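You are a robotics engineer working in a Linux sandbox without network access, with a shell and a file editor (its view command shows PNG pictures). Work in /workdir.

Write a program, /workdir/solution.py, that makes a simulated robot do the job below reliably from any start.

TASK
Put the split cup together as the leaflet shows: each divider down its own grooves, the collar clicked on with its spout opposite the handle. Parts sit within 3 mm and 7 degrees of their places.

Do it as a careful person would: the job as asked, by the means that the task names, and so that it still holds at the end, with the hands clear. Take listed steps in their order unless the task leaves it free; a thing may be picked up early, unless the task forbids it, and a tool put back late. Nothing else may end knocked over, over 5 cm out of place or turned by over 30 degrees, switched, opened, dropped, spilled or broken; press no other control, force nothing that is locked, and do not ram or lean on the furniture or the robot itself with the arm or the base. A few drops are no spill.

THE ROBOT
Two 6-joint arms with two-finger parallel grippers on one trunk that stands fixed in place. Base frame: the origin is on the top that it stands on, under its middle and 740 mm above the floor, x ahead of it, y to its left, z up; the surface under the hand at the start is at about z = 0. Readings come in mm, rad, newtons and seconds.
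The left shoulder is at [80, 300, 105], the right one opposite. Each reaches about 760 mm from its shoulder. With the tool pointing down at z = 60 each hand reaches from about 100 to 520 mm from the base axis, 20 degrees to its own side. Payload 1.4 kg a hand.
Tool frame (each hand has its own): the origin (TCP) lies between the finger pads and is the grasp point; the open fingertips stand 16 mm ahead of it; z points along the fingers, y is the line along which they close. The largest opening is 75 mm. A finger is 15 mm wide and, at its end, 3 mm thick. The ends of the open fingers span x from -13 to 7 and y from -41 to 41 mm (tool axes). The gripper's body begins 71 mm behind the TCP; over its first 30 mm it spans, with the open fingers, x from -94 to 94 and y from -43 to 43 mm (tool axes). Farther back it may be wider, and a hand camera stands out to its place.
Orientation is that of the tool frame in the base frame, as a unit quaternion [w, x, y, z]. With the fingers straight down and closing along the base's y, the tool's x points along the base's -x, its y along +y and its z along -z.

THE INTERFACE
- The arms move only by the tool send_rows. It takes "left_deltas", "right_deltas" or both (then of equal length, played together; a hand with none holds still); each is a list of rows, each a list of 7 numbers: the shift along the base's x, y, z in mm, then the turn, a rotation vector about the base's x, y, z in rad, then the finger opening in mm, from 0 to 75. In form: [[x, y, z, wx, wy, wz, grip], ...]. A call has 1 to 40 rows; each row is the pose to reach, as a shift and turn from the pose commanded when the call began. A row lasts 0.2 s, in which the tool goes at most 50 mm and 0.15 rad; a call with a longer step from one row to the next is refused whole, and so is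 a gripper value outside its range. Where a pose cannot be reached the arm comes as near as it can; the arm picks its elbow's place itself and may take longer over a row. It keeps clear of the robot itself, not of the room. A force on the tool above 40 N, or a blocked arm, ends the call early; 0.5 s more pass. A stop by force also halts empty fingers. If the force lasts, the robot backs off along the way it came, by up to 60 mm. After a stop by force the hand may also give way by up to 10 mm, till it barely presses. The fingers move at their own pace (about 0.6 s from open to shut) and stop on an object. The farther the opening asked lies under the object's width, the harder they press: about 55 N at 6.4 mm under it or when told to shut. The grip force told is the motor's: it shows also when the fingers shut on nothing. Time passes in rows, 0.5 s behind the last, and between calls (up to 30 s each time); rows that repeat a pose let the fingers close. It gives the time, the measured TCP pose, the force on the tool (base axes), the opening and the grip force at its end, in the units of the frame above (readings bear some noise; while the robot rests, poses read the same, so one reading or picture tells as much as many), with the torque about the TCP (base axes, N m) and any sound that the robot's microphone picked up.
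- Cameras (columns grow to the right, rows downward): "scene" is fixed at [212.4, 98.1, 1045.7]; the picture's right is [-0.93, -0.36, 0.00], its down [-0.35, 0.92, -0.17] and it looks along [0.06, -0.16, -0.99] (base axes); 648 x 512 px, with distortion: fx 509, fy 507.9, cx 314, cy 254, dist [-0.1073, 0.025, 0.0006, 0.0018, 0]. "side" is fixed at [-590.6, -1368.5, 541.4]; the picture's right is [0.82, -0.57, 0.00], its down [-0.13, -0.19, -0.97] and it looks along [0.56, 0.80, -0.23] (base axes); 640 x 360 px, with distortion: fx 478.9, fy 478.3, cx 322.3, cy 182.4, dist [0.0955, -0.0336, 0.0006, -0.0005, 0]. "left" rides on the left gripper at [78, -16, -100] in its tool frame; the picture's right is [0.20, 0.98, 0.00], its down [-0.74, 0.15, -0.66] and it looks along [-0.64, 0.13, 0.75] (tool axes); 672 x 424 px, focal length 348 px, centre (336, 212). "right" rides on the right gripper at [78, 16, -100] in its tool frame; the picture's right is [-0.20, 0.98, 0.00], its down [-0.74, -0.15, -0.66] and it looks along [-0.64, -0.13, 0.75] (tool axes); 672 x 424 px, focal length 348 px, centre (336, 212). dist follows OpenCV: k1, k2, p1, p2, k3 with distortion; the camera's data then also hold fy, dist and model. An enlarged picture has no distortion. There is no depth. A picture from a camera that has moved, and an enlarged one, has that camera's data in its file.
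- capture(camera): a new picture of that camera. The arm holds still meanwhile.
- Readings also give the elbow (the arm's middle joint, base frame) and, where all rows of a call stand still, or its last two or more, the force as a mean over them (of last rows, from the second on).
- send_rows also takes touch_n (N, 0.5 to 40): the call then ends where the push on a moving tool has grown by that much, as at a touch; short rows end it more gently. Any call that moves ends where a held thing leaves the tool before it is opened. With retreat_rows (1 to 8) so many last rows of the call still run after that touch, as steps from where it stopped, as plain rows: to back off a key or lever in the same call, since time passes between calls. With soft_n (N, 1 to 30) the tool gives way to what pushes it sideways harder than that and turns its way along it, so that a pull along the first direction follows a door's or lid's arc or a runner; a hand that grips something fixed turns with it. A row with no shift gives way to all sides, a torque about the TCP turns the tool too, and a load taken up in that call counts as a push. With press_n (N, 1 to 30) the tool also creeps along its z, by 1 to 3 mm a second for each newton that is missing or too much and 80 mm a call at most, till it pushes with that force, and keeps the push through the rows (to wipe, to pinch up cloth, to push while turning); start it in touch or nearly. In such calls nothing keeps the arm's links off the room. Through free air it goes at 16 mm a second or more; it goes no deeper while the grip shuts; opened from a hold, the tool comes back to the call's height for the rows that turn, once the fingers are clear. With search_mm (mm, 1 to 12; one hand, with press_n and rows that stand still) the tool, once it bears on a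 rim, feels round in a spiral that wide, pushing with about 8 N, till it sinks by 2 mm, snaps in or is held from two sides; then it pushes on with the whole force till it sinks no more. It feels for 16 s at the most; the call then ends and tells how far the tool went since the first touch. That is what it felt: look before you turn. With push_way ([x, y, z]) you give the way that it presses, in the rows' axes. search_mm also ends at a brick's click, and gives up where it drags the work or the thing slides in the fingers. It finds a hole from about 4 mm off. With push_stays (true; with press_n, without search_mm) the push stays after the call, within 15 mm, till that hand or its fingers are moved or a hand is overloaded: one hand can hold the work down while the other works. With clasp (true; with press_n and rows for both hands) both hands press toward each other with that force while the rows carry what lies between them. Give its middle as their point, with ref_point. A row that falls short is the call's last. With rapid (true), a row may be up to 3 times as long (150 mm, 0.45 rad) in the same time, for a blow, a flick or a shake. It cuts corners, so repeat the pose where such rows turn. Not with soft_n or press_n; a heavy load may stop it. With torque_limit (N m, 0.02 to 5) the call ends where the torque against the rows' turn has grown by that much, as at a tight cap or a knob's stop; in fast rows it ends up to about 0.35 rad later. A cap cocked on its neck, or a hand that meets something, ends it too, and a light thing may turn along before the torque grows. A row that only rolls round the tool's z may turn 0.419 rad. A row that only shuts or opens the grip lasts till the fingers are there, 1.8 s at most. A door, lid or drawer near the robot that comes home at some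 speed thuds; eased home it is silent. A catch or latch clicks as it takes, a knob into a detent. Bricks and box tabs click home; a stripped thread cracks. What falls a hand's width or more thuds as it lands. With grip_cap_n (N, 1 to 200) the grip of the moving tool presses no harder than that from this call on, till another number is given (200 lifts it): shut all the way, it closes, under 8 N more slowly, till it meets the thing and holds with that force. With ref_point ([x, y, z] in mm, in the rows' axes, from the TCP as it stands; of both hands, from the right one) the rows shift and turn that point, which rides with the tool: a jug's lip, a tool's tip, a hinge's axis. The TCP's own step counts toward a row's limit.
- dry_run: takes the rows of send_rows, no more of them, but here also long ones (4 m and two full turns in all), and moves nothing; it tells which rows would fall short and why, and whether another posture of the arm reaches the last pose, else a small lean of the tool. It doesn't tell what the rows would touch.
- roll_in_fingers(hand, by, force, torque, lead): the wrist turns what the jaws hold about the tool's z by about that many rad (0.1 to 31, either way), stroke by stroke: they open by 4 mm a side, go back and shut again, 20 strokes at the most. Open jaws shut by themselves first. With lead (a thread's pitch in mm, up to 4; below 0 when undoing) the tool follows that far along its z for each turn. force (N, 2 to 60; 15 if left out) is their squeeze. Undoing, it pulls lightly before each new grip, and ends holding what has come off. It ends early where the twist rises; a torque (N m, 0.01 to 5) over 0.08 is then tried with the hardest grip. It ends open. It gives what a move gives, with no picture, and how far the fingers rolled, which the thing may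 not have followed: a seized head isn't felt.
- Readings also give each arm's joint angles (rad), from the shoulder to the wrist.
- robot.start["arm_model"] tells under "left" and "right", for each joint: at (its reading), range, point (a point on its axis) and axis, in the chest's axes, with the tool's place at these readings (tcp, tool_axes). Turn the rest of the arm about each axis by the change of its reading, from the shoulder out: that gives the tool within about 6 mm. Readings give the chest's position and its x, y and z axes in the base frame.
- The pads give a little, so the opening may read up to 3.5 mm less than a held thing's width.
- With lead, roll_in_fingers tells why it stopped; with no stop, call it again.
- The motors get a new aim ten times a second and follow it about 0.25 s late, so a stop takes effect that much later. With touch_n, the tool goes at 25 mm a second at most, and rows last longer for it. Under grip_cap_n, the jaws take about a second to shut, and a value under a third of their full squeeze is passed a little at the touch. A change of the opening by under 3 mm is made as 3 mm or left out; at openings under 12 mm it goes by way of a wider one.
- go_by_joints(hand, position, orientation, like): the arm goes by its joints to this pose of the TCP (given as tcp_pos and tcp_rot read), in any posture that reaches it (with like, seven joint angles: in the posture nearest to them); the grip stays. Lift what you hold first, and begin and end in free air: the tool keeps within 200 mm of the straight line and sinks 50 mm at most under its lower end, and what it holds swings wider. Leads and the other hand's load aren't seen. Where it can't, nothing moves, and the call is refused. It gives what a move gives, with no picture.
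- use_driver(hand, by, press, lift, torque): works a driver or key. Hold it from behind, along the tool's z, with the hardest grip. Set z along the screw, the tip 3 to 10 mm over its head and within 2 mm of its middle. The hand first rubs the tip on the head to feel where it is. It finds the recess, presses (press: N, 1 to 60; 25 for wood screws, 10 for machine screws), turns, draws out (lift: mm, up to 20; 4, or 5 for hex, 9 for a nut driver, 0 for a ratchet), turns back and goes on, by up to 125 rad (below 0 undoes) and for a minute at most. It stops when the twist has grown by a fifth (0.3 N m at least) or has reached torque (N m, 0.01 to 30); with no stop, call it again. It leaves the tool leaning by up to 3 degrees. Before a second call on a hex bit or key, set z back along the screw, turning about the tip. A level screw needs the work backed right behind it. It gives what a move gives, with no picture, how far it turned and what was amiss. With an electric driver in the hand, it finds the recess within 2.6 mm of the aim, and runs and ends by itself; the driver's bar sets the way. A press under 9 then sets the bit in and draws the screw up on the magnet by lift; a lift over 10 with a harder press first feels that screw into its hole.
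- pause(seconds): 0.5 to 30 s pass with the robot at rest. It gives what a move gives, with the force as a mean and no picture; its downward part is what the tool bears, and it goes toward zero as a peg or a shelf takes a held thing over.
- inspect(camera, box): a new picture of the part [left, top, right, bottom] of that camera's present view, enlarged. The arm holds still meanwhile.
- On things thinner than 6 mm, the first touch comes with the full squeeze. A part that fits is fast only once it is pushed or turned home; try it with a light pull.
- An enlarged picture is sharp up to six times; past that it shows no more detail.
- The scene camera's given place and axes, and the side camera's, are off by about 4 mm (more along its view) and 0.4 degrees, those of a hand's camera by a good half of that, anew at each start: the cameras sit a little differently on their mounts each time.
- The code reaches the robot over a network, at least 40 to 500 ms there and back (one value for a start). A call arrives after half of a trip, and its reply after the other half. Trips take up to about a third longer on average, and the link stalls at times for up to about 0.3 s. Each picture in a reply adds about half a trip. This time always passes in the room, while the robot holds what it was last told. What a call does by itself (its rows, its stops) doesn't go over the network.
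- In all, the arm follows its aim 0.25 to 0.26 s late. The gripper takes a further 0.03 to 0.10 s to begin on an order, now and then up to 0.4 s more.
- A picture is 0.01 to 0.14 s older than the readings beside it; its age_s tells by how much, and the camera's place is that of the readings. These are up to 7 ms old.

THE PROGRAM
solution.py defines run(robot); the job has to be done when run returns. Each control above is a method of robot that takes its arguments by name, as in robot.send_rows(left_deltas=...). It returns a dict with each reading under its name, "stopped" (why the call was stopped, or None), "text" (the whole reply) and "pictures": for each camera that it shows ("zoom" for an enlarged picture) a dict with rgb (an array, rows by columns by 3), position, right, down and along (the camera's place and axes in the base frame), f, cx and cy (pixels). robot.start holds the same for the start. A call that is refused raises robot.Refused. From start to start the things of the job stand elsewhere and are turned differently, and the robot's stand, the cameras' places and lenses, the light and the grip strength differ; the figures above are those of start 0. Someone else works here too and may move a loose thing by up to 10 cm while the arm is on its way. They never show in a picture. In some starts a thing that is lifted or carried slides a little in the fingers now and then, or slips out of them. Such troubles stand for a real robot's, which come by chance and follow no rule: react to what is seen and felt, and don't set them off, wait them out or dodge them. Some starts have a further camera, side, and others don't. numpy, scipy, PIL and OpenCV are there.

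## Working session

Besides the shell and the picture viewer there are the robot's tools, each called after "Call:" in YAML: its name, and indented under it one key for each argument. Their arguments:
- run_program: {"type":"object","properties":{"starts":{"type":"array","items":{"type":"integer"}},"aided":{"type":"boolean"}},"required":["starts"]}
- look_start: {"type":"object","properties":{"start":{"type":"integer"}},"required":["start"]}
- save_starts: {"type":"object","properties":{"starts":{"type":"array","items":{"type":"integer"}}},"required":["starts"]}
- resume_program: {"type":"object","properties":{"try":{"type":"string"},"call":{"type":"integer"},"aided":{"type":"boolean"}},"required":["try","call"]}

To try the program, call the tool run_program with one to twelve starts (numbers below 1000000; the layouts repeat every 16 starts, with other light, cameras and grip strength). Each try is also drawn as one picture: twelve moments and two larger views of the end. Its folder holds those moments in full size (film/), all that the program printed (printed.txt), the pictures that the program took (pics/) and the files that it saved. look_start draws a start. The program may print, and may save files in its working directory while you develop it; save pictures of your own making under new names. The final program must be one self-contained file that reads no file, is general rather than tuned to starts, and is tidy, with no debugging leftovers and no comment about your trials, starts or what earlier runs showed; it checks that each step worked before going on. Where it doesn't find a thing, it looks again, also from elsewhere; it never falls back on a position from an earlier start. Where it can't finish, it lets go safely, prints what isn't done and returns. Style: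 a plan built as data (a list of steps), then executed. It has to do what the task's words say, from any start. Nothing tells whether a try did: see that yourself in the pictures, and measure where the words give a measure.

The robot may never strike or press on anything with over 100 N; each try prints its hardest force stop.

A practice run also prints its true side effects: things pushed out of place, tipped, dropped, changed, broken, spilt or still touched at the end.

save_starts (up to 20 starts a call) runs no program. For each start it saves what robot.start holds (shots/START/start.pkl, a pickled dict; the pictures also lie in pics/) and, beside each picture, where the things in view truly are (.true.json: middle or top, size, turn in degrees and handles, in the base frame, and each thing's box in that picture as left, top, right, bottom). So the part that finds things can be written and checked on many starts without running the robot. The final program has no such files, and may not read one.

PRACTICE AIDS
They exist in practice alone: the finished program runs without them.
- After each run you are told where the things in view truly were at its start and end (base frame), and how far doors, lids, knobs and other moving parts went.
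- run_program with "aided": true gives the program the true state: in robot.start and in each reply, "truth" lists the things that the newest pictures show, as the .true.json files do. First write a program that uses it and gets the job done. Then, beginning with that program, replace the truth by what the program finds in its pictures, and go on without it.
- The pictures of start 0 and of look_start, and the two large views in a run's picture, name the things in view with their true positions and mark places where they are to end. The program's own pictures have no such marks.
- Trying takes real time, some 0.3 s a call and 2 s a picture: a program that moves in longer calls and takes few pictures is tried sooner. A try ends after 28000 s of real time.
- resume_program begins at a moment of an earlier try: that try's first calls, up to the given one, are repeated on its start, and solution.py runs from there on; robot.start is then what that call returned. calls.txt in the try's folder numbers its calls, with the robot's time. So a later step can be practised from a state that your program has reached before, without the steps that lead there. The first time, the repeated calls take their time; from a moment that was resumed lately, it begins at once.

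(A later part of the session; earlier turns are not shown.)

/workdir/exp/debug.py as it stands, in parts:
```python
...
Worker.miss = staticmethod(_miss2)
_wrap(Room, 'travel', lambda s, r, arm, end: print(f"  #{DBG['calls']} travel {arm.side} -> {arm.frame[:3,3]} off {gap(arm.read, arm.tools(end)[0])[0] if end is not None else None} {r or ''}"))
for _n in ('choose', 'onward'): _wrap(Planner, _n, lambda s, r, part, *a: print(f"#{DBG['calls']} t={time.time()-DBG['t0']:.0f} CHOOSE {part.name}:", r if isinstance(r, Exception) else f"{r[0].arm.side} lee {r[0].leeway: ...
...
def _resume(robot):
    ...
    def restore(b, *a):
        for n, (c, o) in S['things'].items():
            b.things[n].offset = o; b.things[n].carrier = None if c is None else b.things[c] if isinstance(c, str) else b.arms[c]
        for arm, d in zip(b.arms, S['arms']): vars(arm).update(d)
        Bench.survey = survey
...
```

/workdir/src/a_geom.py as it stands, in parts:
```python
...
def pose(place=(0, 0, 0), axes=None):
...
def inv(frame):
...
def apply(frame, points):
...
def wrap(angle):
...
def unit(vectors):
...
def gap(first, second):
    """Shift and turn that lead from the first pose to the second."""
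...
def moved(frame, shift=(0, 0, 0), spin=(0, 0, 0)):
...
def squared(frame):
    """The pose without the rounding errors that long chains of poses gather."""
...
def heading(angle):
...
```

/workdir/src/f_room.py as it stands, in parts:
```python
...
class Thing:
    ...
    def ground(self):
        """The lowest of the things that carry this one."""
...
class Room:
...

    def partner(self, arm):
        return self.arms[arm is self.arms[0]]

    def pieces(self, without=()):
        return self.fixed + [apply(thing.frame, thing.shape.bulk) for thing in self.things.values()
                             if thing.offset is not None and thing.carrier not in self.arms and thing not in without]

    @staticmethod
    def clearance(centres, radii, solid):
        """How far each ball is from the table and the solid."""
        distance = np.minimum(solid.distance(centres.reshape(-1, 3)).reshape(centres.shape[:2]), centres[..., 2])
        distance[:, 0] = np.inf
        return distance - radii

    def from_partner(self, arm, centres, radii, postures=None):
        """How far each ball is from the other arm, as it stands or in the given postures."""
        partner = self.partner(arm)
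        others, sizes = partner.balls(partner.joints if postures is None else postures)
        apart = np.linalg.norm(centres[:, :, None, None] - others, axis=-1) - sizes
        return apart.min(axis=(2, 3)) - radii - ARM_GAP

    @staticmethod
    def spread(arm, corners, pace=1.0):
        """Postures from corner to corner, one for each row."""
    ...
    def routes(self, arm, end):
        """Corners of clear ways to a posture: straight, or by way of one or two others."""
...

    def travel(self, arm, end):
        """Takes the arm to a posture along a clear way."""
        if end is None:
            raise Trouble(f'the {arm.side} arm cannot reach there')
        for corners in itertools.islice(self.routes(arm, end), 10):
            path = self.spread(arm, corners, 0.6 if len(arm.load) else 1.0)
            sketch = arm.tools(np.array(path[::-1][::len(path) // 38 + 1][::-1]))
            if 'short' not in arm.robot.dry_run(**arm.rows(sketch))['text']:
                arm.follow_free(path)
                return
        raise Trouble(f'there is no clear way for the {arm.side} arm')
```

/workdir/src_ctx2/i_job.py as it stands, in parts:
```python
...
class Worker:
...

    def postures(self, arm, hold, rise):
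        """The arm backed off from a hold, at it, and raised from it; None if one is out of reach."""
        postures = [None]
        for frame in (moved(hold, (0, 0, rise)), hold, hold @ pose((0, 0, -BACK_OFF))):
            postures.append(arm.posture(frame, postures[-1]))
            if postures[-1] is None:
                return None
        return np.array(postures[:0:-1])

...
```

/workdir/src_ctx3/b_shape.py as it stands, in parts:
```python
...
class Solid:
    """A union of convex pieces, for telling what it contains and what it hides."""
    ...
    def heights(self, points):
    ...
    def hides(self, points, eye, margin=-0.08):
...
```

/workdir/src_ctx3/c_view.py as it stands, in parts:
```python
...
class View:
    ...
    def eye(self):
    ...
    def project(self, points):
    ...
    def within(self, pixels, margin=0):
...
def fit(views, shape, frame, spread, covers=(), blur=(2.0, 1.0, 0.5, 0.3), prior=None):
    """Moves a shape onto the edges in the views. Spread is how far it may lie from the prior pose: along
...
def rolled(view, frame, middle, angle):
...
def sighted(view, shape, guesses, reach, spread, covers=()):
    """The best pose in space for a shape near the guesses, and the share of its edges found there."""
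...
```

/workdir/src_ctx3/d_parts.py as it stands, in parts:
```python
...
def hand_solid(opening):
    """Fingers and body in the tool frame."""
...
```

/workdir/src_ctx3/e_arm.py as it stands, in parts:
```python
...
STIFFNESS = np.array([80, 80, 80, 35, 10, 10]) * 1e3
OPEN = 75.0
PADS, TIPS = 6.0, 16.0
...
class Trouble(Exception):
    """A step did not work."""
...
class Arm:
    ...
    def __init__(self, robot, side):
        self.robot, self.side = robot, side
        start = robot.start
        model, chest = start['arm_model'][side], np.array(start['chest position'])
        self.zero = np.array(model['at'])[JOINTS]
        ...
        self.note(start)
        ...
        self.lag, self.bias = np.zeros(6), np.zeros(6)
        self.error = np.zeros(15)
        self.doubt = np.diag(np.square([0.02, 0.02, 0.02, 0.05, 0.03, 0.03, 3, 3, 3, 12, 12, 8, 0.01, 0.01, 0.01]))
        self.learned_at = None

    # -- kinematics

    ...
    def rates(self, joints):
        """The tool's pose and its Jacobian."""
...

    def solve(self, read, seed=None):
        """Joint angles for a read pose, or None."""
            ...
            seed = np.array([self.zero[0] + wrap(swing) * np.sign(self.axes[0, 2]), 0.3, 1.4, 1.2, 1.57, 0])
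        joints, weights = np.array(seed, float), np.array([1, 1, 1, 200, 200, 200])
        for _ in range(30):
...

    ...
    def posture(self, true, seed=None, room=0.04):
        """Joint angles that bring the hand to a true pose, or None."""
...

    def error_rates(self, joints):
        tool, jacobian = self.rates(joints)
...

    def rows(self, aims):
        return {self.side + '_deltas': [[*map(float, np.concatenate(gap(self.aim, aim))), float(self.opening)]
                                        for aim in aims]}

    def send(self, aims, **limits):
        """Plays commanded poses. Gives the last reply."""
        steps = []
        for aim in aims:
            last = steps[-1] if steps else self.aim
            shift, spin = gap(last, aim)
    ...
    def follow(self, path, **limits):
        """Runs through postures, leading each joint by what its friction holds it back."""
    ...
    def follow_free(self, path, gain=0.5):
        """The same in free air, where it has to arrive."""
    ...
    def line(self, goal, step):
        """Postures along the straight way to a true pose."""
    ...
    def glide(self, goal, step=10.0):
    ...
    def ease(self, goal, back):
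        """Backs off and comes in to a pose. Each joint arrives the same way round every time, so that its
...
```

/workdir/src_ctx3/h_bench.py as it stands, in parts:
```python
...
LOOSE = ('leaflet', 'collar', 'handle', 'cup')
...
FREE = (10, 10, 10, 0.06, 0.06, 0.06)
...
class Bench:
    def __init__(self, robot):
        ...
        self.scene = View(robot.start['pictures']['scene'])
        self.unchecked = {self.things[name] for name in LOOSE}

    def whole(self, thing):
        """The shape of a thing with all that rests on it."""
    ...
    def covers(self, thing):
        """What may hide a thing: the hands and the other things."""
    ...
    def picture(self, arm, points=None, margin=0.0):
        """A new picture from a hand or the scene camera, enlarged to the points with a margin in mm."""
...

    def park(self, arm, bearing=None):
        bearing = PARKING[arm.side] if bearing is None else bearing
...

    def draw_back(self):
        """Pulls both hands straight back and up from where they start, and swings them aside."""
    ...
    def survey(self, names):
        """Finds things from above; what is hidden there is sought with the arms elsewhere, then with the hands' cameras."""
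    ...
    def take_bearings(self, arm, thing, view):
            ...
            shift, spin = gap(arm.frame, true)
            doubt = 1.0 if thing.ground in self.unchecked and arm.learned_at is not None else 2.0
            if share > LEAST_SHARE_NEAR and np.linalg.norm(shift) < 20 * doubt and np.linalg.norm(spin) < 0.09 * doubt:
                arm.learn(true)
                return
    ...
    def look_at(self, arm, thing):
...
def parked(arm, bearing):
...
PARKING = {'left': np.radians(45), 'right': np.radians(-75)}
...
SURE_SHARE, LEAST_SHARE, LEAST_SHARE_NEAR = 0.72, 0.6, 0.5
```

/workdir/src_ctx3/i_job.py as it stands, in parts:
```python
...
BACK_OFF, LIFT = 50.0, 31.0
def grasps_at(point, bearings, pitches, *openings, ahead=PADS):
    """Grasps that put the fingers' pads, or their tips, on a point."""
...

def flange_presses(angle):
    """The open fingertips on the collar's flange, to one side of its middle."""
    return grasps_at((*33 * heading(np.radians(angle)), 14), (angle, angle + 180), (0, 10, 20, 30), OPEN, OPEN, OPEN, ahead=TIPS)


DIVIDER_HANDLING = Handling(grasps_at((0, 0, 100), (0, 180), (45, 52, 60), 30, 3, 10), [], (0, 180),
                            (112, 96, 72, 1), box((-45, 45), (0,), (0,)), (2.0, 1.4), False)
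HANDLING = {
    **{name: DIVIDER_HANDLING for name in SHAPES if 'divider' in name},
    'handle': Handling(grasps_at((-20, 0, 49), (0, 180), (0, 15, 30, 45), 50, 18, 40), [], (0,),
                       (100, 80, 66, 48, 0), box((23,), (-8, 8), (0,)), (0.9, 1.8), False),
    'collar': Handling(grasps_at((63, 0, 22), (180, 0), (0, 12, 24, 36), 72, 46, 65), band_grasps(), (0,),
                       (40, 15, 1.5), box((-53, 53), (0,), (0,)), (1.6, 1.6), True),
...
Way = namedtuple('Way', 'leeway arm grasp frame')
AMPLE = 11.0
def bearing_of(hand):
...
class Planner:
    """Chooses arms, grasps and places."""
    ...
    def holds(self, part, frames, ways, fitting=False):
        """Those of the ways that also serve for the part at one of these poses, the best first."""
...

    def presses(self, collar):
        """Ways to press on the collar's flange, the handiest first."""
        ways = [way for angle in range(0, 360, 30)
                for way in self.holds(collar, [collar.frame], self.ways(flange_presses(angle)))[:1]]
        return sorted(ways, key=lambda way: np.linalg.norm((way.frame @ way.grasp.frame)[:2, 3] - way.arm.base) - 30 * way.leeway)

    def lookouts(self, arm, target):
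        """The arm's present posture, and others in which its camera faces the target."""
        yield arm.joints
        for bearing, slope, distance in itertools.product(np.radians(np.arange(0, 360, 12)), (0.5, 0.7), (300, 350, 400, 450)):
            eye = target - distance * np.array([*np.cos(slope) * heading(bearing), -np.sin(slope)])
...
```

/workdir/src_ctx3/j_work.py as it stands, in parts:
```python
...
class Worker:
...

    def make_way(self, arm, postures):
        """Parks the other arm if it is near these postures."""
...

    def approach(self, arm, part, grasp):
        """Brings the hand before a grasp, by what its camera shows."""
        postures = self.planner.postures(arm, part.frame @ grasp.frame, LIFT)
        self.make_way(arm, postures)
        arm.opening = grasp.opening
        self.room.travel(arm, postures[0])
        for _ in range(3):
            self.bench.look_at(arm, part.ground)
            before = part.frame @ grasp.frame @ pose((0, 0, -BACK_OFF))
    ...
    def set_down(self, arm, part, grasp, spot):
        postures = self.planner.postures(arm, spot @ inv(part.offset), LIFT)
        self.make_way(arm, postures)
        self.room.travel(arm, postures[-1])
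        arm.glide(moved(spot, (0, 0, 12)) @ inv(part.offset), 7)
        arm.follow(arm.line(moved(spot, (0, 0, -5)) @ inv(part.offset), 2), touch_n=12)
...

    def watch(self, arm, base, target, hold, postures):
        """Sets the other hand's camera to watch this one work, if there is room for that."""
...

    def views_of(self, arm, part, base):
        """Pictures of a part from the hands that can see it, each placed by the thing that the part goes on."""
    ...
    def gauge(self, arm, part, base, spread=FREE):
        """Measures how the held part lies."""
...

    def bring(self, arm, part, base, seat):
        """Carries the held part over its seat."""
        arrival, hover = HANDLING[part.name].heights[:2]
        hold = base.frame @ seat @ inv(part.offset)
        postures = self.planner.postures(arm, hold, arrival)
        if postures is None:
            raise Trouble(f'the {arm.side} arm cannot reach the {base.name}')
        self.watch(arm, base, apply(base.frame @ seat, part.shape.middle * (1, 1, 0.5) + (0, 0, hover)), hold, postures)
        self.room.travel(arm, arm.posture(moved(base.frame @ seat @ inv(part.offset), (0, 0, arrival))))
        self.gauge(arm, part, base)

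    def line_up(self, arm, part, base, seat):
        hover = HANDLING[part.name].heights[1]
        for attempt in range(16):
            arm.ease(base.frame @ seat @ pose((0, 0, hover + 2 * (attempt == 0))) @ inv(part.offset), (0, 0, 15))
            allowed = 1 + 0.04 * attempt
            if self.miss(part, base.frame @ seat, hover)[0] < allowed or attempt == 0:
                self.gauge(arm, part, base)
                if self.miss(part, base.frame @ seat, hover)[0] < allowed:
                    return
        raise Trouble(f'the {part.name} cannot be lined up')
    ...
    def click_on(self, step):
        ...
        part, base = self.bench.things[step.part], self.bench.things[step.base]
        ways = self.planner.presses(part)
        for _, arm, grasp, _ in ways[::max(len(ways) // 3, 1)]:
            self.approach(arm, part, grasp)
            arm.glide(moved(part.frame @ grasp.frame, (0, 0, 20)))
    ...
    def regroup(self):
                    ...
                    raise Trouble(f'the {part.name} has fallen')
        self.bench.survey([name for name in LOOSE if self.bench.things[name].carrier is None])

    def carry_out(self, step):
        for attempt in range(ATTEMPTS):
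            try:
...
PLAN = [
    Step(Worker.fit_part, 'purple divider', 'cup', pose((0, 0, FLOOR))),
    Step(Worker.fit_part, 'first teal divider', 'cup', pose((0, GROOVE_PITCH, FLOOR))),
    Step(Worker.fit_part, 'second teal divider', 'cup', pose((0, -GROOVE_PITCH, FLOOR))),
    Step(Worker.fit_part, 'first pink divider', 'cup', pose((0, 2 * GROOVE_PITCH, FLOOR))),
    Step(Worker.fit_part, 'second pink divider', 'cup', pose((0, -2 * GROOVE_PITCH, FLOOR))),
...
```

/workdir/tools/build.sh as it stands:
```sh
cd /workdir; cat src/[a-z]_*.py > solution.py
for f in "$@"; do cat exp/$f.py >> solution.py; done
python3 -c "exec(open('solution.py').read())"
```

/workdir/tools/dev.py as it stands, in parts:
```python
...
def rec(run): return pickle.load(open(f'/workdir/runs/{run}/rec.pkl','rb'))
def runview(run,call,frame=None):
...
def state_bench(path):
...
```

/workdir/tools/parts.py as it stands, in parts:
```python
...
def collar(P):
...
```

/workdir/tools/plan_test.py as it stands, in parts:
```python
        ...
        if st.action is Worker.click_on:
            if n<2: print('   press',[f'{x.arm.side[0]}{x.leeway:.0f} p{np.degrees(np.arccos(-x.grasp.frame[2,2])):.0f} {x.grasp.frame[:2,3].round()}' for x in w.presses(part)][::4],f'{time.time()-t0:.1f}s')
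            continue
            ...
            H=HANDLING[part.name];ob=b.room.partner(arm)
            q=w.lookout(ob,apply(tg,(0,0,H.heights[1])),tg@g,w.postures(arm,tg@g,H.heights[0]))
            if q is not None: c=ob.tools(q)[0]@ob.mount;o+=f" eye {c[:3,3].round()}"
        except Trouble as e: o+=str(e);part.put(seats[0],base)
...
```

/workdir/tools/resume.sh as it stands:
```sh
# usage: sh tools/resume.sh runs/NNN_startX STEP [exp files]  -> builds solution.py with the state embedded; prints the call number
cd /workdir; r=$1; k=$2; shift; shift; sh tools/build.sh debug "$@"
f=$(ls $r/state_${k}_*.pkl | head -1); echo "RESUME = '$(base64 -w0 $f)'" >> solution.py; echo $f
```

```bash
cd /workdir; python3 - <<'E'
s=open('src/e_arm.py').read()
old=s[s.index("    def rows(self, aims):"):s.index("    def send(self, aims")]
new='''    def rows(self, aims):
        rows, last = [], np.zeros(3)
        for aim in aims:
            shift, spin = gap(self.aim, aim)
            last = min(spin, spin - 2 * np.pi * unit(spin), key=lambda way: np.linalg.norm(way - last) + 1e-6 * (way @ way))
            rows.append([*map(float, (*shift, *last, self.opening))])
        return {self.side + '_deltas': rows}

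'''
s=s.replace(old,new)
open('src/e_arm.py','w').write(s)

s=open('src/f_room.py').read()
old=s[s.index("    def travel(self, arm, end):"):]
new='''    def travel(self, arm, end):
        """Takes the arm to a posture along a clear way. Tells whether there was one."""
        if np.abs(end - arm.joints).max() < 0.02:
            return True
        for corners in itertools.islice(self.routes(arm, end), 10):
            path = self.spread(arm, corners, 0.6 if len(arm.load) else 1.0)
            sketch = arm.tools(np.array(path[::-1][::len(path) // 38 + 1][::-1]))
            if 'short' not in arm.robot.dry_run(**arm.rows(sketch))['text']:
                arm.follow_free(path)
                return True
        return False


'''
s=s.replace(old,new)
open('src/f_room.py','w').write(s)

s=open('src/h_bench.py').read()
old=s[s.index("    def park(self, arm, bearing=None):"):s.index("    def draw_back(self):")]
new='''    def move(self, arm, end, near=()):
        """Takes an arm to a posture. The other is parked first if it bars the way, or is near the further postures."""
        if end is None:
            raise Trouble(f'the {arm.side} arm cannot reach there')
        partner = self.room.partner(arm)
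        crowded = (self.room.from_partner(arm, *arm.balls(end)).min() < 5
                   or len(near) and self.room.from_partner(arm, *arm.balls(near)).min() < 25)
        if crowded or not self.room.travel(arm, end):
            self.room.travel(partner, partner.posture(parked(partner, PARKING[partner.side])))
            if not self.room.travel(arm, end):
                raise Trouble(f'there is no clear way for the {arm.side} arm')

    def park(self, arm, bearing=None):
        self.move(arm, arm.posture(parked(arm, PARKING[arm.side] if bearing is None else bearing)))

'''
s=s.replace(old,new)
open('src/h_bench.py','w').write(s)

s=open('src/i_job.py').read()
old=s[s.index("    def lookouts(self, arm, target):"):]
new='''    def merits(self, arm, joints, sights, hold, postures):
        """How well the arm's camera, in each posture, shows these points while the other hand works at a hold."""
        tools, lens = arm.tools(joints), copy.copy(arm.camera)
        lens.frame = arm.mount
        local = (sights - tools[:, None, :3, 3]) @ tools[:, :3, :3]
        shown = lens.within(lens.project(local), 25)
        sight = sights.mean(axis=0) - (tools @ arm.mount)[:, :3, 3]
        askew = np.abs(np.sin(np.arctan2(sight[:, 1], sight[:, 0]) - bearing_of(hold)))
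        merits = (-25 * np.abs(askew - 0.85) - 0.08 * np.abs(np.linalg.norm(sight, axis=1) - 280)
                  - 25 * np.abs(unit(sight)[:, 2] + 0.5))
        hopeful = np.flatnonzero((shown.mean(axis=1) > 0.8) & (askew > 0.4))
        hopeful = hopeful[np.argsort(-merits[hopeful])[:400]]
        result = np.full(len(joints), -np.inf)
        if len(hopeful):
            hidden = hand_solid(OPEN).hides(local[hopeful].reshape(-1, 3), arm.mount[:3, 3], 3.0).reshape(len(hopeful), -1)
            balls = arm.balls(joints[hopeful], OPEN)
            room = np.minimum(self.room.clearance(*balls, Solid(self.room.pieces())),
                              self.room.from_partner(arm, *balls, postures)).min(axis=1)
            result[hopeful] = merits[hopeful] + np.where(room > 12, room.clip(0, 35), -np.inf) + 80 * (shown[hopeful] & ~hidden).mean(axis=1)
        return result

    def lookout(self, arm, sights, hold, postures):
        """A posture from which the arm's camera watches the other hand work, from the side; its present one if that will do."""
        toward = sights.mean(axis=0)[:2] - arm.base
        middle = np.array([arm.swing(toward), 0.0, 1.7, 0.8, 1.57, 0.0])
        joints = middle + self.room.random.uniform(-1, 1, (20000, 6)) * (1.3, 1.3, 1.2, 0.7, 0.8, 1.3)
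        for size in (0.15, 0.08, 0.04, 0):
            joints = np.clip(joints, arm.limits[:, 0] + 0.1, arm.limits[:, 1] - 0.1)
            merits = self.merits(arm, joints, sights, hold, postures)
            best = joints[np.argsort(-merits)[:12]]
            joints = np.vstack([best, np.repeat(best, 30, axis=0) + self.room.random.normal(0, size, (360, 6))])
        present = self.merits(arm, arm.joints[None], sights, hold, postures)[0]
        if np.isinf(merits.max()):
            return None
        return arm.joints if present > merits.max() - 12 else best[0]

'''
s=s.replace(old,new)
open('src/i_job.py','w').write(s)

s=open('src/e_arm.py').read()
old=s[s.index("    def solve(self, read, seed=None):"):s.index("        joints, weights = np.array(seed, float)")]
new='''    def swing(self, way):
        """The first joint's angle that turns the arm toward a way on the table."""
        ahead = self.zero_tool[:2, 3] - self.base - 100 * self.zero_tool[:2, 2]
        return self.zero[0] + wrap(np.arctan2(*way[::-1]) - np.arctan2(*ahead[::-1])) * np.sign(self.axes[0, 2])

    def solve(self, read, seed=None):
        """Joint angles for a read pose, or None."""
        if seed is None:
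            seed = (self.swing(read[:2, 3] - self.base - 100 * read[:2, 2]), 0.3, 1.4, 1.2, 1.57, 0)
'''
s=s.replace(old,new)
open('src/e_arm.py','w').write(s)

s=open('src/j_work.py').read()
old=s[s.index("    def make_way(self"):s.index("    def approach(self")]
new='''    def postures(self, arm, hold, rise):
        postures = self.planner.postures(arm, hold, rise)
        if postures is None:
            raise Trouble(f'the {arm.side} arm cannot reach there')
        return postures

'''
s=s.replace(old,new)
s=s.replace('''        postures = self.planner.postures(arm, part.frame @ grasp.frame, LIFT)
        self.make_way(arm, postures)
        arm.opening = grasp.opening
        self.room.travel(arm, postures[0])
''','''        postures = self.postures(arm, part.frame @ grasp.frame, LIFT)
        arm.opening = grasp.opening
        self.bench.move(arm, postures[0], postures)
''')
s=s.replace('''        postures = self.planner.postures(arm, spot @ inv(part.offset), LIFT)
        self.make_way(arm, postures)
        self.room.travel(arm, postures[-1])
''','''        postures = self.postures(arm, spot @ inv(part.offset), LIFT)
        self.bench.move(arm, postures[-1], postures)
''')
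old=s[s.index("    def watch(self"):s.index("    def views_of(self")]
s=s.replace(old,'')
old=s[s.index("    def bring(self"):s.index("    def line_up(self")]
new='''    def bring(self, arm, part, base, seat):
        """Carries the held part over its seat, and sets the other hand's camera to watch if there is room for that."""
        handling, partner = HANDLING[part.name], self.room.partner(arm)
        hold = base.frame @ seat @ inv(part.offset)
        postures = self.postures(arm, hold, handling.heights[0])
        lookout = self.planner.lookout(partner, self.planner.sights(part, base, seat), hold, postures)
        self.watcher = None if lookout is None else partner
        if self.watcher:
            partner.opening = OPEN
            self.bench.move(partner, lookout)
            self.bench.look_at(partner, base)
        elif not handling.own_look:
            raise Trouble(f'there is no place from which to watch the {part.name}')
        arrival = arm.posture(moved(base.frame @ seat @ inv(part.offset), (0, 0, handling.heights[0])))
        self.bench.move(arm, arrival, () if self.watcher else postures)
        if self.watcher and not self.room.travel(partner, lookout):
            raise Trouble(f'there is no clear way for the {partner.side} arm')
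        self.gauge(arm, part, base)

'''
s=s.replace(old,new)
open('src/j_work.py','w').write(s)

s=open('src/i_job.py').read()
s=s.replace('''    def merits(self''','''    @staticmethod
    def sights(part, base, seat):
        """Points that have to be in view while a part is lined up over its seat."""
        hover = base.frame @ seat @ pose((0, 0, HANDLING[part.name].heights[1]))
        return np.vstack([apply(frame, shape.points[np.linspace(0, len(shape.points) - 1, 30).astype(int)])
                          for shape, frame in ((part.shape, hover), (base.shape, base.frame))])

    def merits(self''')
open('src/i_job.py','w').write(s)

s=open('tools/plan_test.py').read()
s=s.replace("q=w.lookout(ob,apply(tg,(0,0,H.heights[1])),tg@g,w.postures(arm,tg@g,H.heights[0]))","S=w.sights(part,base,inv(base.frame)@tg);po=w.postures(arm,tg@g,H.heights[0]);q=w.lookout(ob,S,tg@g,po)")
s=s.replace('''o+=f" eye {c[:3,3].round()}"''','''sg=S.mean(0)-c[:3,3];o+=f" eye {c[:3,3].round()} d{np.linalg.norm(sg):.0f} az{np.degrees(wrap(np.arctan2(sg[1],sg[0])-bearing_of(tg@g))):.0f} m{w.merits(ob,q[None],S,tg@g,po)[0]:.0f} {'stay' if q is ob.joints else ''}";ob.joints=q''')
open('tools/plan_test.py','w').write(s)
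E
python3 tools/plan_test.py 0 1 | cut -c1-200
```

```text
start 0
   purple divider  [11] w3 left p45 b0  eye [ 123. -197.  244.] d292 az122 m114  0.8s
   first teal divider  [11] w3 left p45 b0  eye [ 123. -197.  244.] d299 az121 m113 stay 0.7s
   second teal divider  [11] w3 left p45 b0  eye [ 123. -197.  244.] d287 az123 m108 stay 0.6s
   first pink divider  [11] w3 left p45 b0  eye [ 123. -197.  244.] d305 az120 m112 stay 0.6s
   second pink divider  [11] w3 left p45 b0  eye [  84. -166.  250.] d300 az114 m112  0.6s
   handle  [11] w18 right p0 b180 [210.  40.] -60 ; [11] w18 left p15 b0  eye [ 129. -146.  234.] d284 az121 m113  0.9s
   collar  [11] w46 right p12 b180  eye [ 99.  68. 233.] d317 az-121 m111  0.5s
   press ['r11 p10 [ 18. -31.]', 'l11 p20 [-33. -19.]', 'l11 p30 [ 0. 25.]'] 1.0s
   comb  [11] w5 right p12 b90  eye [204. 119. 256.] d295 az-59 m113  0.7s
start 1
   purple divider  [11] w3 left p45 b0  eye [  76. -217.  273.] d334 az57 m110  0.6s
   first teal divider  [11] w3 left p45 b0  eye [  76. -217.  273.] d338 az58 m110 stay 0.6s
   second teal divider  [11] w3 left p45 b0  eye [  66. -229.  261.] d331 az58 m110  0.6s
   first pink divider  [11] w3 left p45 b0  eye [  66. -229.  261.] d351 az61 m108 stay 0.6s
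   second pink divider  [11] w3 left p45 b0  eye [  45. -242.  268.] d348 az59 m109  0.6s
   handle  [11] w18 right p0 b180 [ 214. -123.] -70 ; [11] w18 left p30 b0  eye [  87. -239.  226.] d296 az70 m111  1.6s
   collar  [9] w13 right p38 b-145 [ 342. -403.] 40 ; [11] w46 right p12 b0  eye [407. 131. 258.] d349 az-53 m108  5.1s
   press ['r11 p10 [-18. -31.]', 'r11 p10 [30.  0.]', 'r11 p10 [15. 26.]'] 1.2s
   comb  [11] w5 right p12 b-90  eye [302.  47. 255.] d286 az-116 m113  0.7s
```

```bash
cd /workdir; grep -n "make_way\|self.watch(\|room.travel" src/*.py; python3 tools/plan_test.py 2 6 7 11 14 | cut -c1-200
```

```text
src/h_bench.py:115:        if crowded or not self.room.travel(arm, end):
src/h_bench.py:116:            self.room.travel(partner, partner.posture(parked(partner, PARKING[partner.side])))
src/h_bench.py:117:            if not self.room.travel(arm, end):
src/j_work.py:127:        if self.watcher and not self.room.travel(partner, lookout):
start 2
   handle  [3] w18 right p15 b0 [210.  40.] -30 ; [11] w18 left p15 b0  eye [ 103. -152.  242.] d310 az119 m112  2.1s
   collar  [11] w46 right p0 b0 [ 138. -143.] -50 ; [11] w46 left p36 b0  eye [  83. -163.  229.] d310 az109 m110  3.1s
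start 6
   handle  [11] w18 right p45 b0 [295. 214.] 10 ; [11] w18 left p30 b0  eye [  62. -266.  259.] d342 az72 m105 stay 2.3s
   collar  [11] w13 right p0 b-150 [ 355. -352.] 20 ; [11] w46 right p12 b0  eye [390. 126. 251.] d339 az-50 m107  8.3s
   comb  [11] w5 right p12 b-90  eye [390. 126. 251.] d343 az-136 m103 stay 0.7s
start 7
   handle  [11] w18 left p30 b0  eye [ 131. -156.  248.] d294 az123 m113  0.6s
   collar  [11] w46 right p12 b0 [ 138. -143.] -50 ; [11] w46 left p36 b0  eye [  83. -154.  230.] d307 az108 m110  2.4s
start 11
   handle  [11] w18 right p0 b0 [ 214. -123.] -70 ; [11] w18 left p30 b0  eye [  42. -238.  268.] d352 az66 m105 stay 1.9s
   collar  [11] w46 right p24 b0  eye [341. 135. 241.] d342 az-41 m104  0.6s
start 14
   handle  [6] w18 right p0 b180 [210.  40.] -60 ; [11] w18 left p15 b0  eye [ 129. -131.  225.] d273 az118 m113  0.9s
   collar  [11] w46 right p0 b0 [ 138. -143.] -50 ; [11] w46 left p36 b0  eye [  95. -229.  254.] d337 az122 m110  2.6s
```

```bash
cd /workdir; python3 - <<'E'
s=open('exp/debug.py').read()
s=s.replace("b.things[n].offset = o;","b.things[n].offset = None if o is None else squared(o);")
s=s.replace("""[0] if end is not None else None} {r or ''}"))""","""[0]} {'' if r is True else r or 'no clear way'}"))""")
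open('exp/debug.py','w').write(s)
s=open('src/f_room.py').read()
s=s.replace("max() < 0.02:\n            return True","max() < 0.04:\n            return True")
open('src/f_room.py','w').write(s)
E
cat > exp/e9.py <<'E'


TRIALS = [(1, -60, 10), (1, -60, 25), (1, 120, 20), (0, -150, 20)]
def _click(self, step):
    part, base = self.bench.things[step.part], self.bench.things[step.base]
    for side, angle, pitch in TRIALS:
        arm = self.room.arms[side]; eye = self.room.partner(arm)
        gs = grasps_at((*33 * heading(np.radians(angle)), 14), (angle, angle + 180), (pitch,), OPEN, OPEN, OPEN, ahead=TIPS)
        ways = self.planner.holds(part, [part.frame], [Way(AMPLE, arm, g, None) for g in gs])
        print('TRIAL', side, angle, pitch, len(ways))
        if not ways: continue
        grasp = ways[0].grasp; hold = part.frame @ grasp.frame; post = self.postures(arm, hold, LIFT)
        look = self.planner.lookout(eye, apply(part.frame, part.shape.points[::20]), hold, post)
        self.approach(arm, part, grasp)
        eye.opening = OPEN; self.room.travel(eye, look); self.bench.look_at(eye, base)
        arm.glide(moved(part.frame @ grasp.frame, (0, 0, 20)))
        for _ in range(4):
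            arm.ease(moved(part.frame @ grasp.frame, (0, 0, 7)), (0, 0, 12))
            if np.linalg.norm(gap(arm.frame, part.frame @ grasp.frame)[0][:2]) < 2: break
        arm.follow(arm.line(part.frame @ grasp.frame, 2))
        print('joints', arm.joints.round(2).tolist())
        down = np.array([0, 0, -1.0])
        give = arm.rates(arm.joints)[1].T @ np.r_[down, np.cross(TIPS * arm.read[:3, 2], down)] / STIFFNESS
        rest, last = arm.joints + arm.bias, 0.0
        for force in (0, 12, 20, 25, 29, 33):
            reply = arm.send(arm.tools(rest + np.outer([*np.linspace(last, force, 4)[1:], force], give))); last = force
            v = self.bench.picture(eye, apply(part.frame, part.shape.bulk), 25)
            f, sh = fit([v], part.shape, part.frame, (.3, .3, 3, .03, .03, .003), self.bench.covers(part))
            rel = inv(base.frame) @ f
            print(f'  F{force} {arm.force} T{np.array(reply[arm.side+"_wrist_torque"]).round(2).tolist()} z {rel[2,3]:.2f} tilt {np.degrees(rel[:2,2]).round(2).tolist()} share {sh:.2f} pic {v.call}')
            cv2.imwrite(f'p{v.call}.jpg', v.rgb[:, :, ::-1])
            if 'snap' in reply.get('heard', '') or reply['stopped']: break
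        arm.send(arm.tools(rest + np.outer(np.linspace(last, 0, 6), give)))
        arm.glide(moved(arm.frame, (0, 0, 30)))
        if 'snap' in reply.get('heard', ''): return
PLAN[7] = PLAN[7]._replace(action=_click); del PLAN[8:]
Worker.finish = lambda s: None
E
sh tools/resume.sh runs/014_start0 7 e9
```

```text
runs/014_start0/state_7_243.pkl
```

Call:
resume_program:
  try: "runs/014_start0"
  call: 243
  aided: true

```text
start 0: the program ran to its end; ended at 430 s after 59 calls; force stops 0; side effects: none; picture: runs/020_start0/film.png
truly, at the start (base frame, mm): purple divider middle [399.0, 180.0, 62.0], turned -90.0 degrees; teal divider middle [357.0, 180.0, 62.0], turned -90.0 degrees; teal divider middle [441.0, 180.0, 62.0], turned -90.0 degrees; pink divider middle [273.0, 180.0, 62.0], turned -90.0 degrees; pink divider middle [315.0, 180.0, 62.0], turned -90.0 degrees; black handle middle [428.0, -196.0, 32.0], turned -55.0 degrees; flow comb middle [278.0, -350.0, 24.0], turned 0.0 degrees; spout collar middle [524.0, -347.0, 14.0], turned -130.0 degrees; split cup middle [338.0, -52.0, 48.0], turned -90.0 degrees; cup leaflet middle [652.0, 13.0, 133.0], turned -90.0 degrees
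truly, at the end (base frame, mm): purple divider middle [337.0, -59.0, 59.0], turned -89.0 degrees; teal divider middle [353.0, -60.0, 59.0], turned -89.0 degrees; teal divider middle [319.0, -59.0, 59.0], turned -89.0 degrees; pink divider middle [371.0, -60.0, 59.0], turned -89.0 degrees; pink divider middle [302.0, -61.0, 59.0], turned -89.0 degrees; black handle middle [335.0, 23.0, 51.0], turned -89.0 degrees; flow comb middle [278.0, -350.0, 24.0], turned 0.0 degrees; spout collar middle [337.0, -71.0, 99.0], turned -90.0 degrees; split cup middle [336.0, -52.0, 48.0], turned -89.0 degrees; cup leaflet middle [652.0, 13.0, 133.0], turned -90.0 degrees
TRIAL 1 -60 10 1
  #245 travel right -> [301.1 -76.6 162.9] off [0.3 0.1 0. ] 
  #246 right sees cup share 0.64 hand off [ 0.8 -2.7 -4.4] [ 1.  -0.6  0.4]
  #246 travel left -> [177.6  43.8 212.4] off [ 0. -0.  0.] 
  #247 left sees cup share 0.57 thing moved [ 0.3  0.1 -0.1] [ 0.  -0.   0.8]
joints [0.75, 0.2, 1.61, 1.11, 1.6, 0.19]
  F0 [-2.2 -2.1 -0.9] T[0.03, -0.02, -0.01] z 86.53 tilt [0.19, 0.19] share 0.75 pic 252
  F12 [-1.3 -1.1  9. ] T[0.03, 0.04, -0.02] z 86.33 tilt [0.23, -0.0] share 0.75 pic 254
  F20 [-2.5 -2.1 15.7] T[-0.06, 0.11, -0.05] z 85.95 tilt [0.52, -0.72] share 0.76 pic 256
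  F25 [ 0.  -0.1 21.7] T[-0.06, 0.18, 0.0] z 85.87 tilt [0.54, -0.71] share 0.76 pic 258
  F29 [ 0.9  1.  25.7] T[-0.05, 0.21, 0.0] z 85.78 tilt [0.55, -0.75] share 0.75 pic 260
  F33 [ 0.2  2.  28.9] T[-0.03, 0.2, -0.03] z 85.73 tilt [0.57, -0.71] share 0.75 pic 262
TRIAL 1 -60 25 1
  #266 travel right -> [288.2 -86.4 158.2] off [-0.2  0.9 -0.5] 
  #267 right sees cup share 0.64 hand off [ 0.2 -0.8  0.5] [0.1 0.  0.9]
  #267 travel left -> [177.6  43.8 212.4] off [ 0. -0.  0.] 
  #268 left sees cup share 0.58 thing moved [-0.1 -0.2 -0. ] [-0. -0. -0.]
joints [0.79, -0.05, 1.91, 0.8, 1.67, 0.22]
  F0 [0.7 0.5 1.6] T[-0.08, 0.02, -0.02] z 86.62 tilt [0.31, 0.2] share 0.77 pic 273
  F12 [-1.3 -0.2 12.7] T[-0.21, 0.12, 0.0] z 86.39 tilt [0.46, 0.05] share 0.77 pic 275
  F20 [-3.4 -2.4 19.7] T[-0.18, 0.13, 0.0] z 85.85 tilt [0.75, -0.37] share 0.77 pic 277
  F25 [-1.5 -0.6 23.2] T[-0.22, 0.14, -0.07] z 85.75 tilt [0.85, -0.38] share 0.76 pic 279
  F29 [-3.2 -0.3 28.2] T[-0.33, 0.14, -0.08] z 85.75 tilt [0.84, -0.37] share 0.76 pic 281
  F33 [-2.3 -1.1 31.3] T[-0.26, 0.16, -0.04] z 85.75 tilt [0.8, -0.37] share 0.76 pic 283
TRIAL 1 120 20 1
  #287 travel right -> [347.7 -48.1 159.4] off [ 1.1 -0.3  0.3] 
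  #288 right sees cup share 0.63 hand off [-0.2  1.9  2.4] [ 0.   1.7 -0.6]
  #288 travel left -> [177.6  43.8 212.4] off [ 0. -0.  0.] 
  #289 left sees cup share 0.57 thing moved [ 0.7  0.6 -0. ] [-0.  -0.   0.1]
joints [0.74, 0.25, 1.56, 0.91, 1.65, 0.16]
  F0 [-0.6  0.1  0.6] T[0.01, 0.01, -0.01] z 86.64 tilt [0.1, 0.19] share 0.78 pic 294
  F12 [-0.9 -0.3 11.6] T[0.07, 0.24, 0.02] z 86.31 tilt [-0.55, 0.24] share 0.79 pic 296
  F20 [-1.2 -1.2 19.8] T[0.07, 0.35, -0.01] z 85.68 tilt [-0.51, 0.61] share 0.79 pic 298
   #299 !! heard: snap
  F25 [-1.7 -2.5 23.3] T[0.14, 0.37, 0.01] z 85.14 tilt [-0.07, 0.3] share 0.78 pic 300
END calls 302 t=106
```

```bash
cd /workdir
python3 - <<'E'
s=open('src/i_job.py').read()
old=s[s.index("def flange_presses(angle):"):s.index("DIVIDER_HANDLING")]
new='''def flange_presses(angle):
    """The open fingertips on the collar's flange, leaning outward so that they bear as near its middle as they can."""
    return grasps_at((*33 * heading(np.radians(angle)), 14), (angle,), (20, 12, 30), OPEN, OPEN, OPEN, ahead=TIPS)


'''
s=s.replace(old,new)
old=s[s.index("    def presses(self, collar):"):s.index("    @staticmethod\n    def sights(")]
new='''    def presses(self, collar):
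        """Ways to press on the collar's flange clear of its spout, those that lean away from their arm first."""
        def awkwardness(way):
            hold = way.frame @ way.grasp.frame
            return abs(wrap(bearing_of(hold) - np.arctan2(*(hold[:2, 3] - way.arm.base)[::-1]))) - 0.1 * way.leeway

        return sorted([way for angle in (0, 90, -90, 120, -120, 150, -150, 180)
                       for way in self.holds(collar, [collar.frame], self.ways(flange_presses(angle)))[:1]], key=awkwardness)

'''
s=s.replace(old,new)
open('src/i_job.py','w').write(s)
s=open('tools/plan_test.py').read()
s=s.replace("][::4],f","],f")
open('tools/plan_test.py','w').write(s)
E
python3 tools/plan_test.py 0 1 | grep press
cat > tools/false_test.py <<'E'
exec(open('/workdir/tools/dev.py').read())
import sys
rng=np.random.default_rng(1)
for run in sys.argv[1:]:
    R=[r for r in rec(run) if r['kind']=='bearings'];S=sorted([(int(f.split('_')[-1][:-4]),f) for f in glob.glob(f'/workdir/runs/{run}/state_*')]);done=set()
    for r in R:
        f=[f for c,f in S if c<r['call']][-1];key=(f.split('state_')[1][0],r['thing'],r['side'])
        if key in done or r['thing'] in('rack','holder') or key[0] in '123': continue
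        done.add(key);b=state_bench(f.split('runs/')[1][:-4]);th=b.things[r['thing']];v=runview(run,r['call'],r['view']);shape=b.whole(th)
        arm=b.arms[r['side']=='right'];cov=[(hand_solid(60),r['true'],2.0)];out=[]
        for d in (0,15,25,40,50,60,70,85,100):
            F=moved(squared(r['frame']),(*d*heading(rng.uniform(0,7)),0))
            seen,share=sighted(v,shape,[rolled(v,F,apply(F,shape.middle),x) for x in (0,-.05,.05,-.1,.1)],35,FREE,cov)
            e=np.linalg.norm(apply(seen,shape.middle)-apply(r['frame'],shape.middle))
            out.append(f"{share:.2f}{'*' if e<3 else ' '}")
        print(run[-2:],key,*out)
E
python3 tools/false_test.py 019_start34 019_start36
```

```text
   press ['r11 p20 [-14.  24.]', 'r11 p20 [-24.  14.]', 'l11 p30 [25.  0.]', 'r11 p20 [-28.   0.]', 'l11 p30 [ 0. 25.]', 'r10 p30 [-22. -12.]'] 0.4s
   press ['r11 p20 [ 0. 28.]', 'r11 p20 [-14.  24.]', 'r11 p20 [28.  0.]', 'r11 p20 [-24.  14.]'] 0.4s
34 ('0', 'cup', 'right') 0.68* 0.68* 0.60  0.55  0.35  0.40  0.33  0.23  0.24 
34 ('4', 'cup', 'right') 0.75* 0.75* 0.75* 0.51  0.35  0.27  0.34  0.41  0.23 
34 ('5', 'handle', 'right') 0.68* 0.68* 0.68* 0.42* 0.67* 0.37  0.34  0.28  0.20 
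34 ('5', 'handle', 'left') 0.67* 0.70  0.67* 0.49  0.25  0.22  0.35  0.12  0.33 
34 ('5', 'cup', 'right') 0.74* 0.74* 0.74* 0.51  0.42  0.47  0.27  0.28  0.32 
34 ('6', 'collar', 'right') 0.84* 0.84* 0.83* 0.84* 0.83* 0.18  0.14  0.09  0.07 
34 ('6', 'collar', 'left') 0.80* 0.80* 0.80* 0.76* 0.37  0.81* 0.22  0.27  0.11 
34 ('6', 'cup', 'right') 0.72* 0.73* 0.72* 0.62* 0.46  0.39  0.47  0.43  0.31 
34 ('7', 'cup', 'right') 0.71* 0.71* 0.49* 0.34  0.35  0.34  0.40  0.34  0.37 
34 ('7', 'cup', 'left') 0.75* 0.52  0.47  0.45  0.34  0.40  0.40  0.40  0.44 
34 ('8', 'collar', 'left') 0.78* 0.78* 0.78* 0.78* 0.62* 0.29  0.12  0.09  0.10 
34 ('8', 'collar', 'right') 0.73* 0.73* 0.73* 0.43  0.15  0.26  0.13  0.15  0.13 
36 ('0', 'cup', 'right') 0.63* 0.63* 0.63* 0.50  0.37  0.27  0.36  0.43  0.22 
36 ('4', 'cup', 'right') 0.69* 0.69* 0.69* 0.39  0.47  0.26  0.25  0.38  0.26 
36 ('5', 'handle', 'right') 0.69* 0.68* 0.69* 0.69* 0.63* 0.41  0.27  0.39  0.57 
36 ('5', 'handle', 'left') 0.73* 0.73* 0.73* 0.47* 0.29  0.26  0.20  0.19  0.14 
36 ('5', 'cup', 'right') 0.73* 0.73* 0.73* 0.63  0.34  0.44  0.36  0.27  0.28 
36 ('6', 'collar', 'right') 0.81* 0.81* 0.80* 0.52* 0.14  0.13  0.17  0.07  0.05 
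36 ('6', 'cup', 'left') 0.69* 0.69* 0.69* 0.36  0.40  0.47  0.31  0.31  0.35 
36 ('6', 'cup', 'right') 0.59* 0.58* 0.60* 0.40  0.39  0.38  0.25  0.37  0.38 
36 ('7', 'cup', 'right') 0.73* 0.73* 0.63* 0.34  0.37  0.28  0.35  0.25  0.35 
36 ('7', 'cup', 'left') 0.74* 0.74* 0.56* 0.36  0.35  0.27  0.26  0.29  0.22 
36 ('8', 'collar', 'left') 0.75* 0.75* 0.75* 0.32  0.25  0.27  0.11  0.15  0.11 
36 ('8', 'collar', 'right') 0.74* 0.74* 0.74* 0.26  0.22  0.12  0.12  0.16  0.14 
```

```bash
cd /workdir; python3 - <<'E'
s=open('src/h_bench.py').read()
s=s.replace("        self.unchecked = {self.things[name] for name in LOOSE}\n","")
s=s.replace('''            doubt = 1.0 if thing.ground in self.unchecked and arm.learned_at is not None else 2.0
            if share > LEAST_SHARE_NEAR and np.linalg.norm(shift) < 20 * doubt and np.linalg.norm(spin) < 0.09 * doubt:
''','''            doubt = 1.0 if thing.ground.name in LOOSE and arm.learned_at is not None else 1.6
            if share > LEAST_SHARE_NEAR and np.linalg.norm(shift) < 22 * doubt and np.linalg.norm(spin) < 0.11 * doubt:
''')
open('src/h_bench.py','w').write(s)

s=open('src/e_arm.py').read()
old=s[s.index("        self.error = np.zeros(15)\n"):s.index("    # -- kinematics")]
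s=s.replace(old,"        self.forget()\n\n")
s=s.replace('''    def error_rates(self, joints):''','''    def forget(self):
        self.error, self.learned_at = np.zeros(15), None
        self.doubt = np.diag(np.square([0.02, 0.02, 0.02, 0.05, 0.03, 0.03, 3, 3, 3, 12, 12, 8, 0.01, 0.01, 0.01]))

    def error_rates(self, joints):''')
open('src/e_arm.py','w').write(s)

s=open('src/j_work.py').read()
s=s.replace("self.bench.look_at(arm, part.ground)","self.bench.look_at(arm, part if part.name in LOOSE else part.ground)")
s=s.replace('''        ways = self.planner.presses(part)
        for _, arm, grasp, _ in ways[::max(len(ways) // 3, 1)]:
''','''        for _, arm, grasp, _ in self.planner.presses(part)[:3]:
''')
s=s.replace('''        self.bench.survey([name for name in LOOSE if self.bench.things[name].carrier is None])
''','''        self.bench.survey([name for name in LOOSE if self.bench.things[name].carrier is None])
        for arm in self.room.arms:
            arm.forget()
''')
open('src/j_work.py','w').write(s)
E
sh tools/build.sh debug
```

```text
(no output)
```

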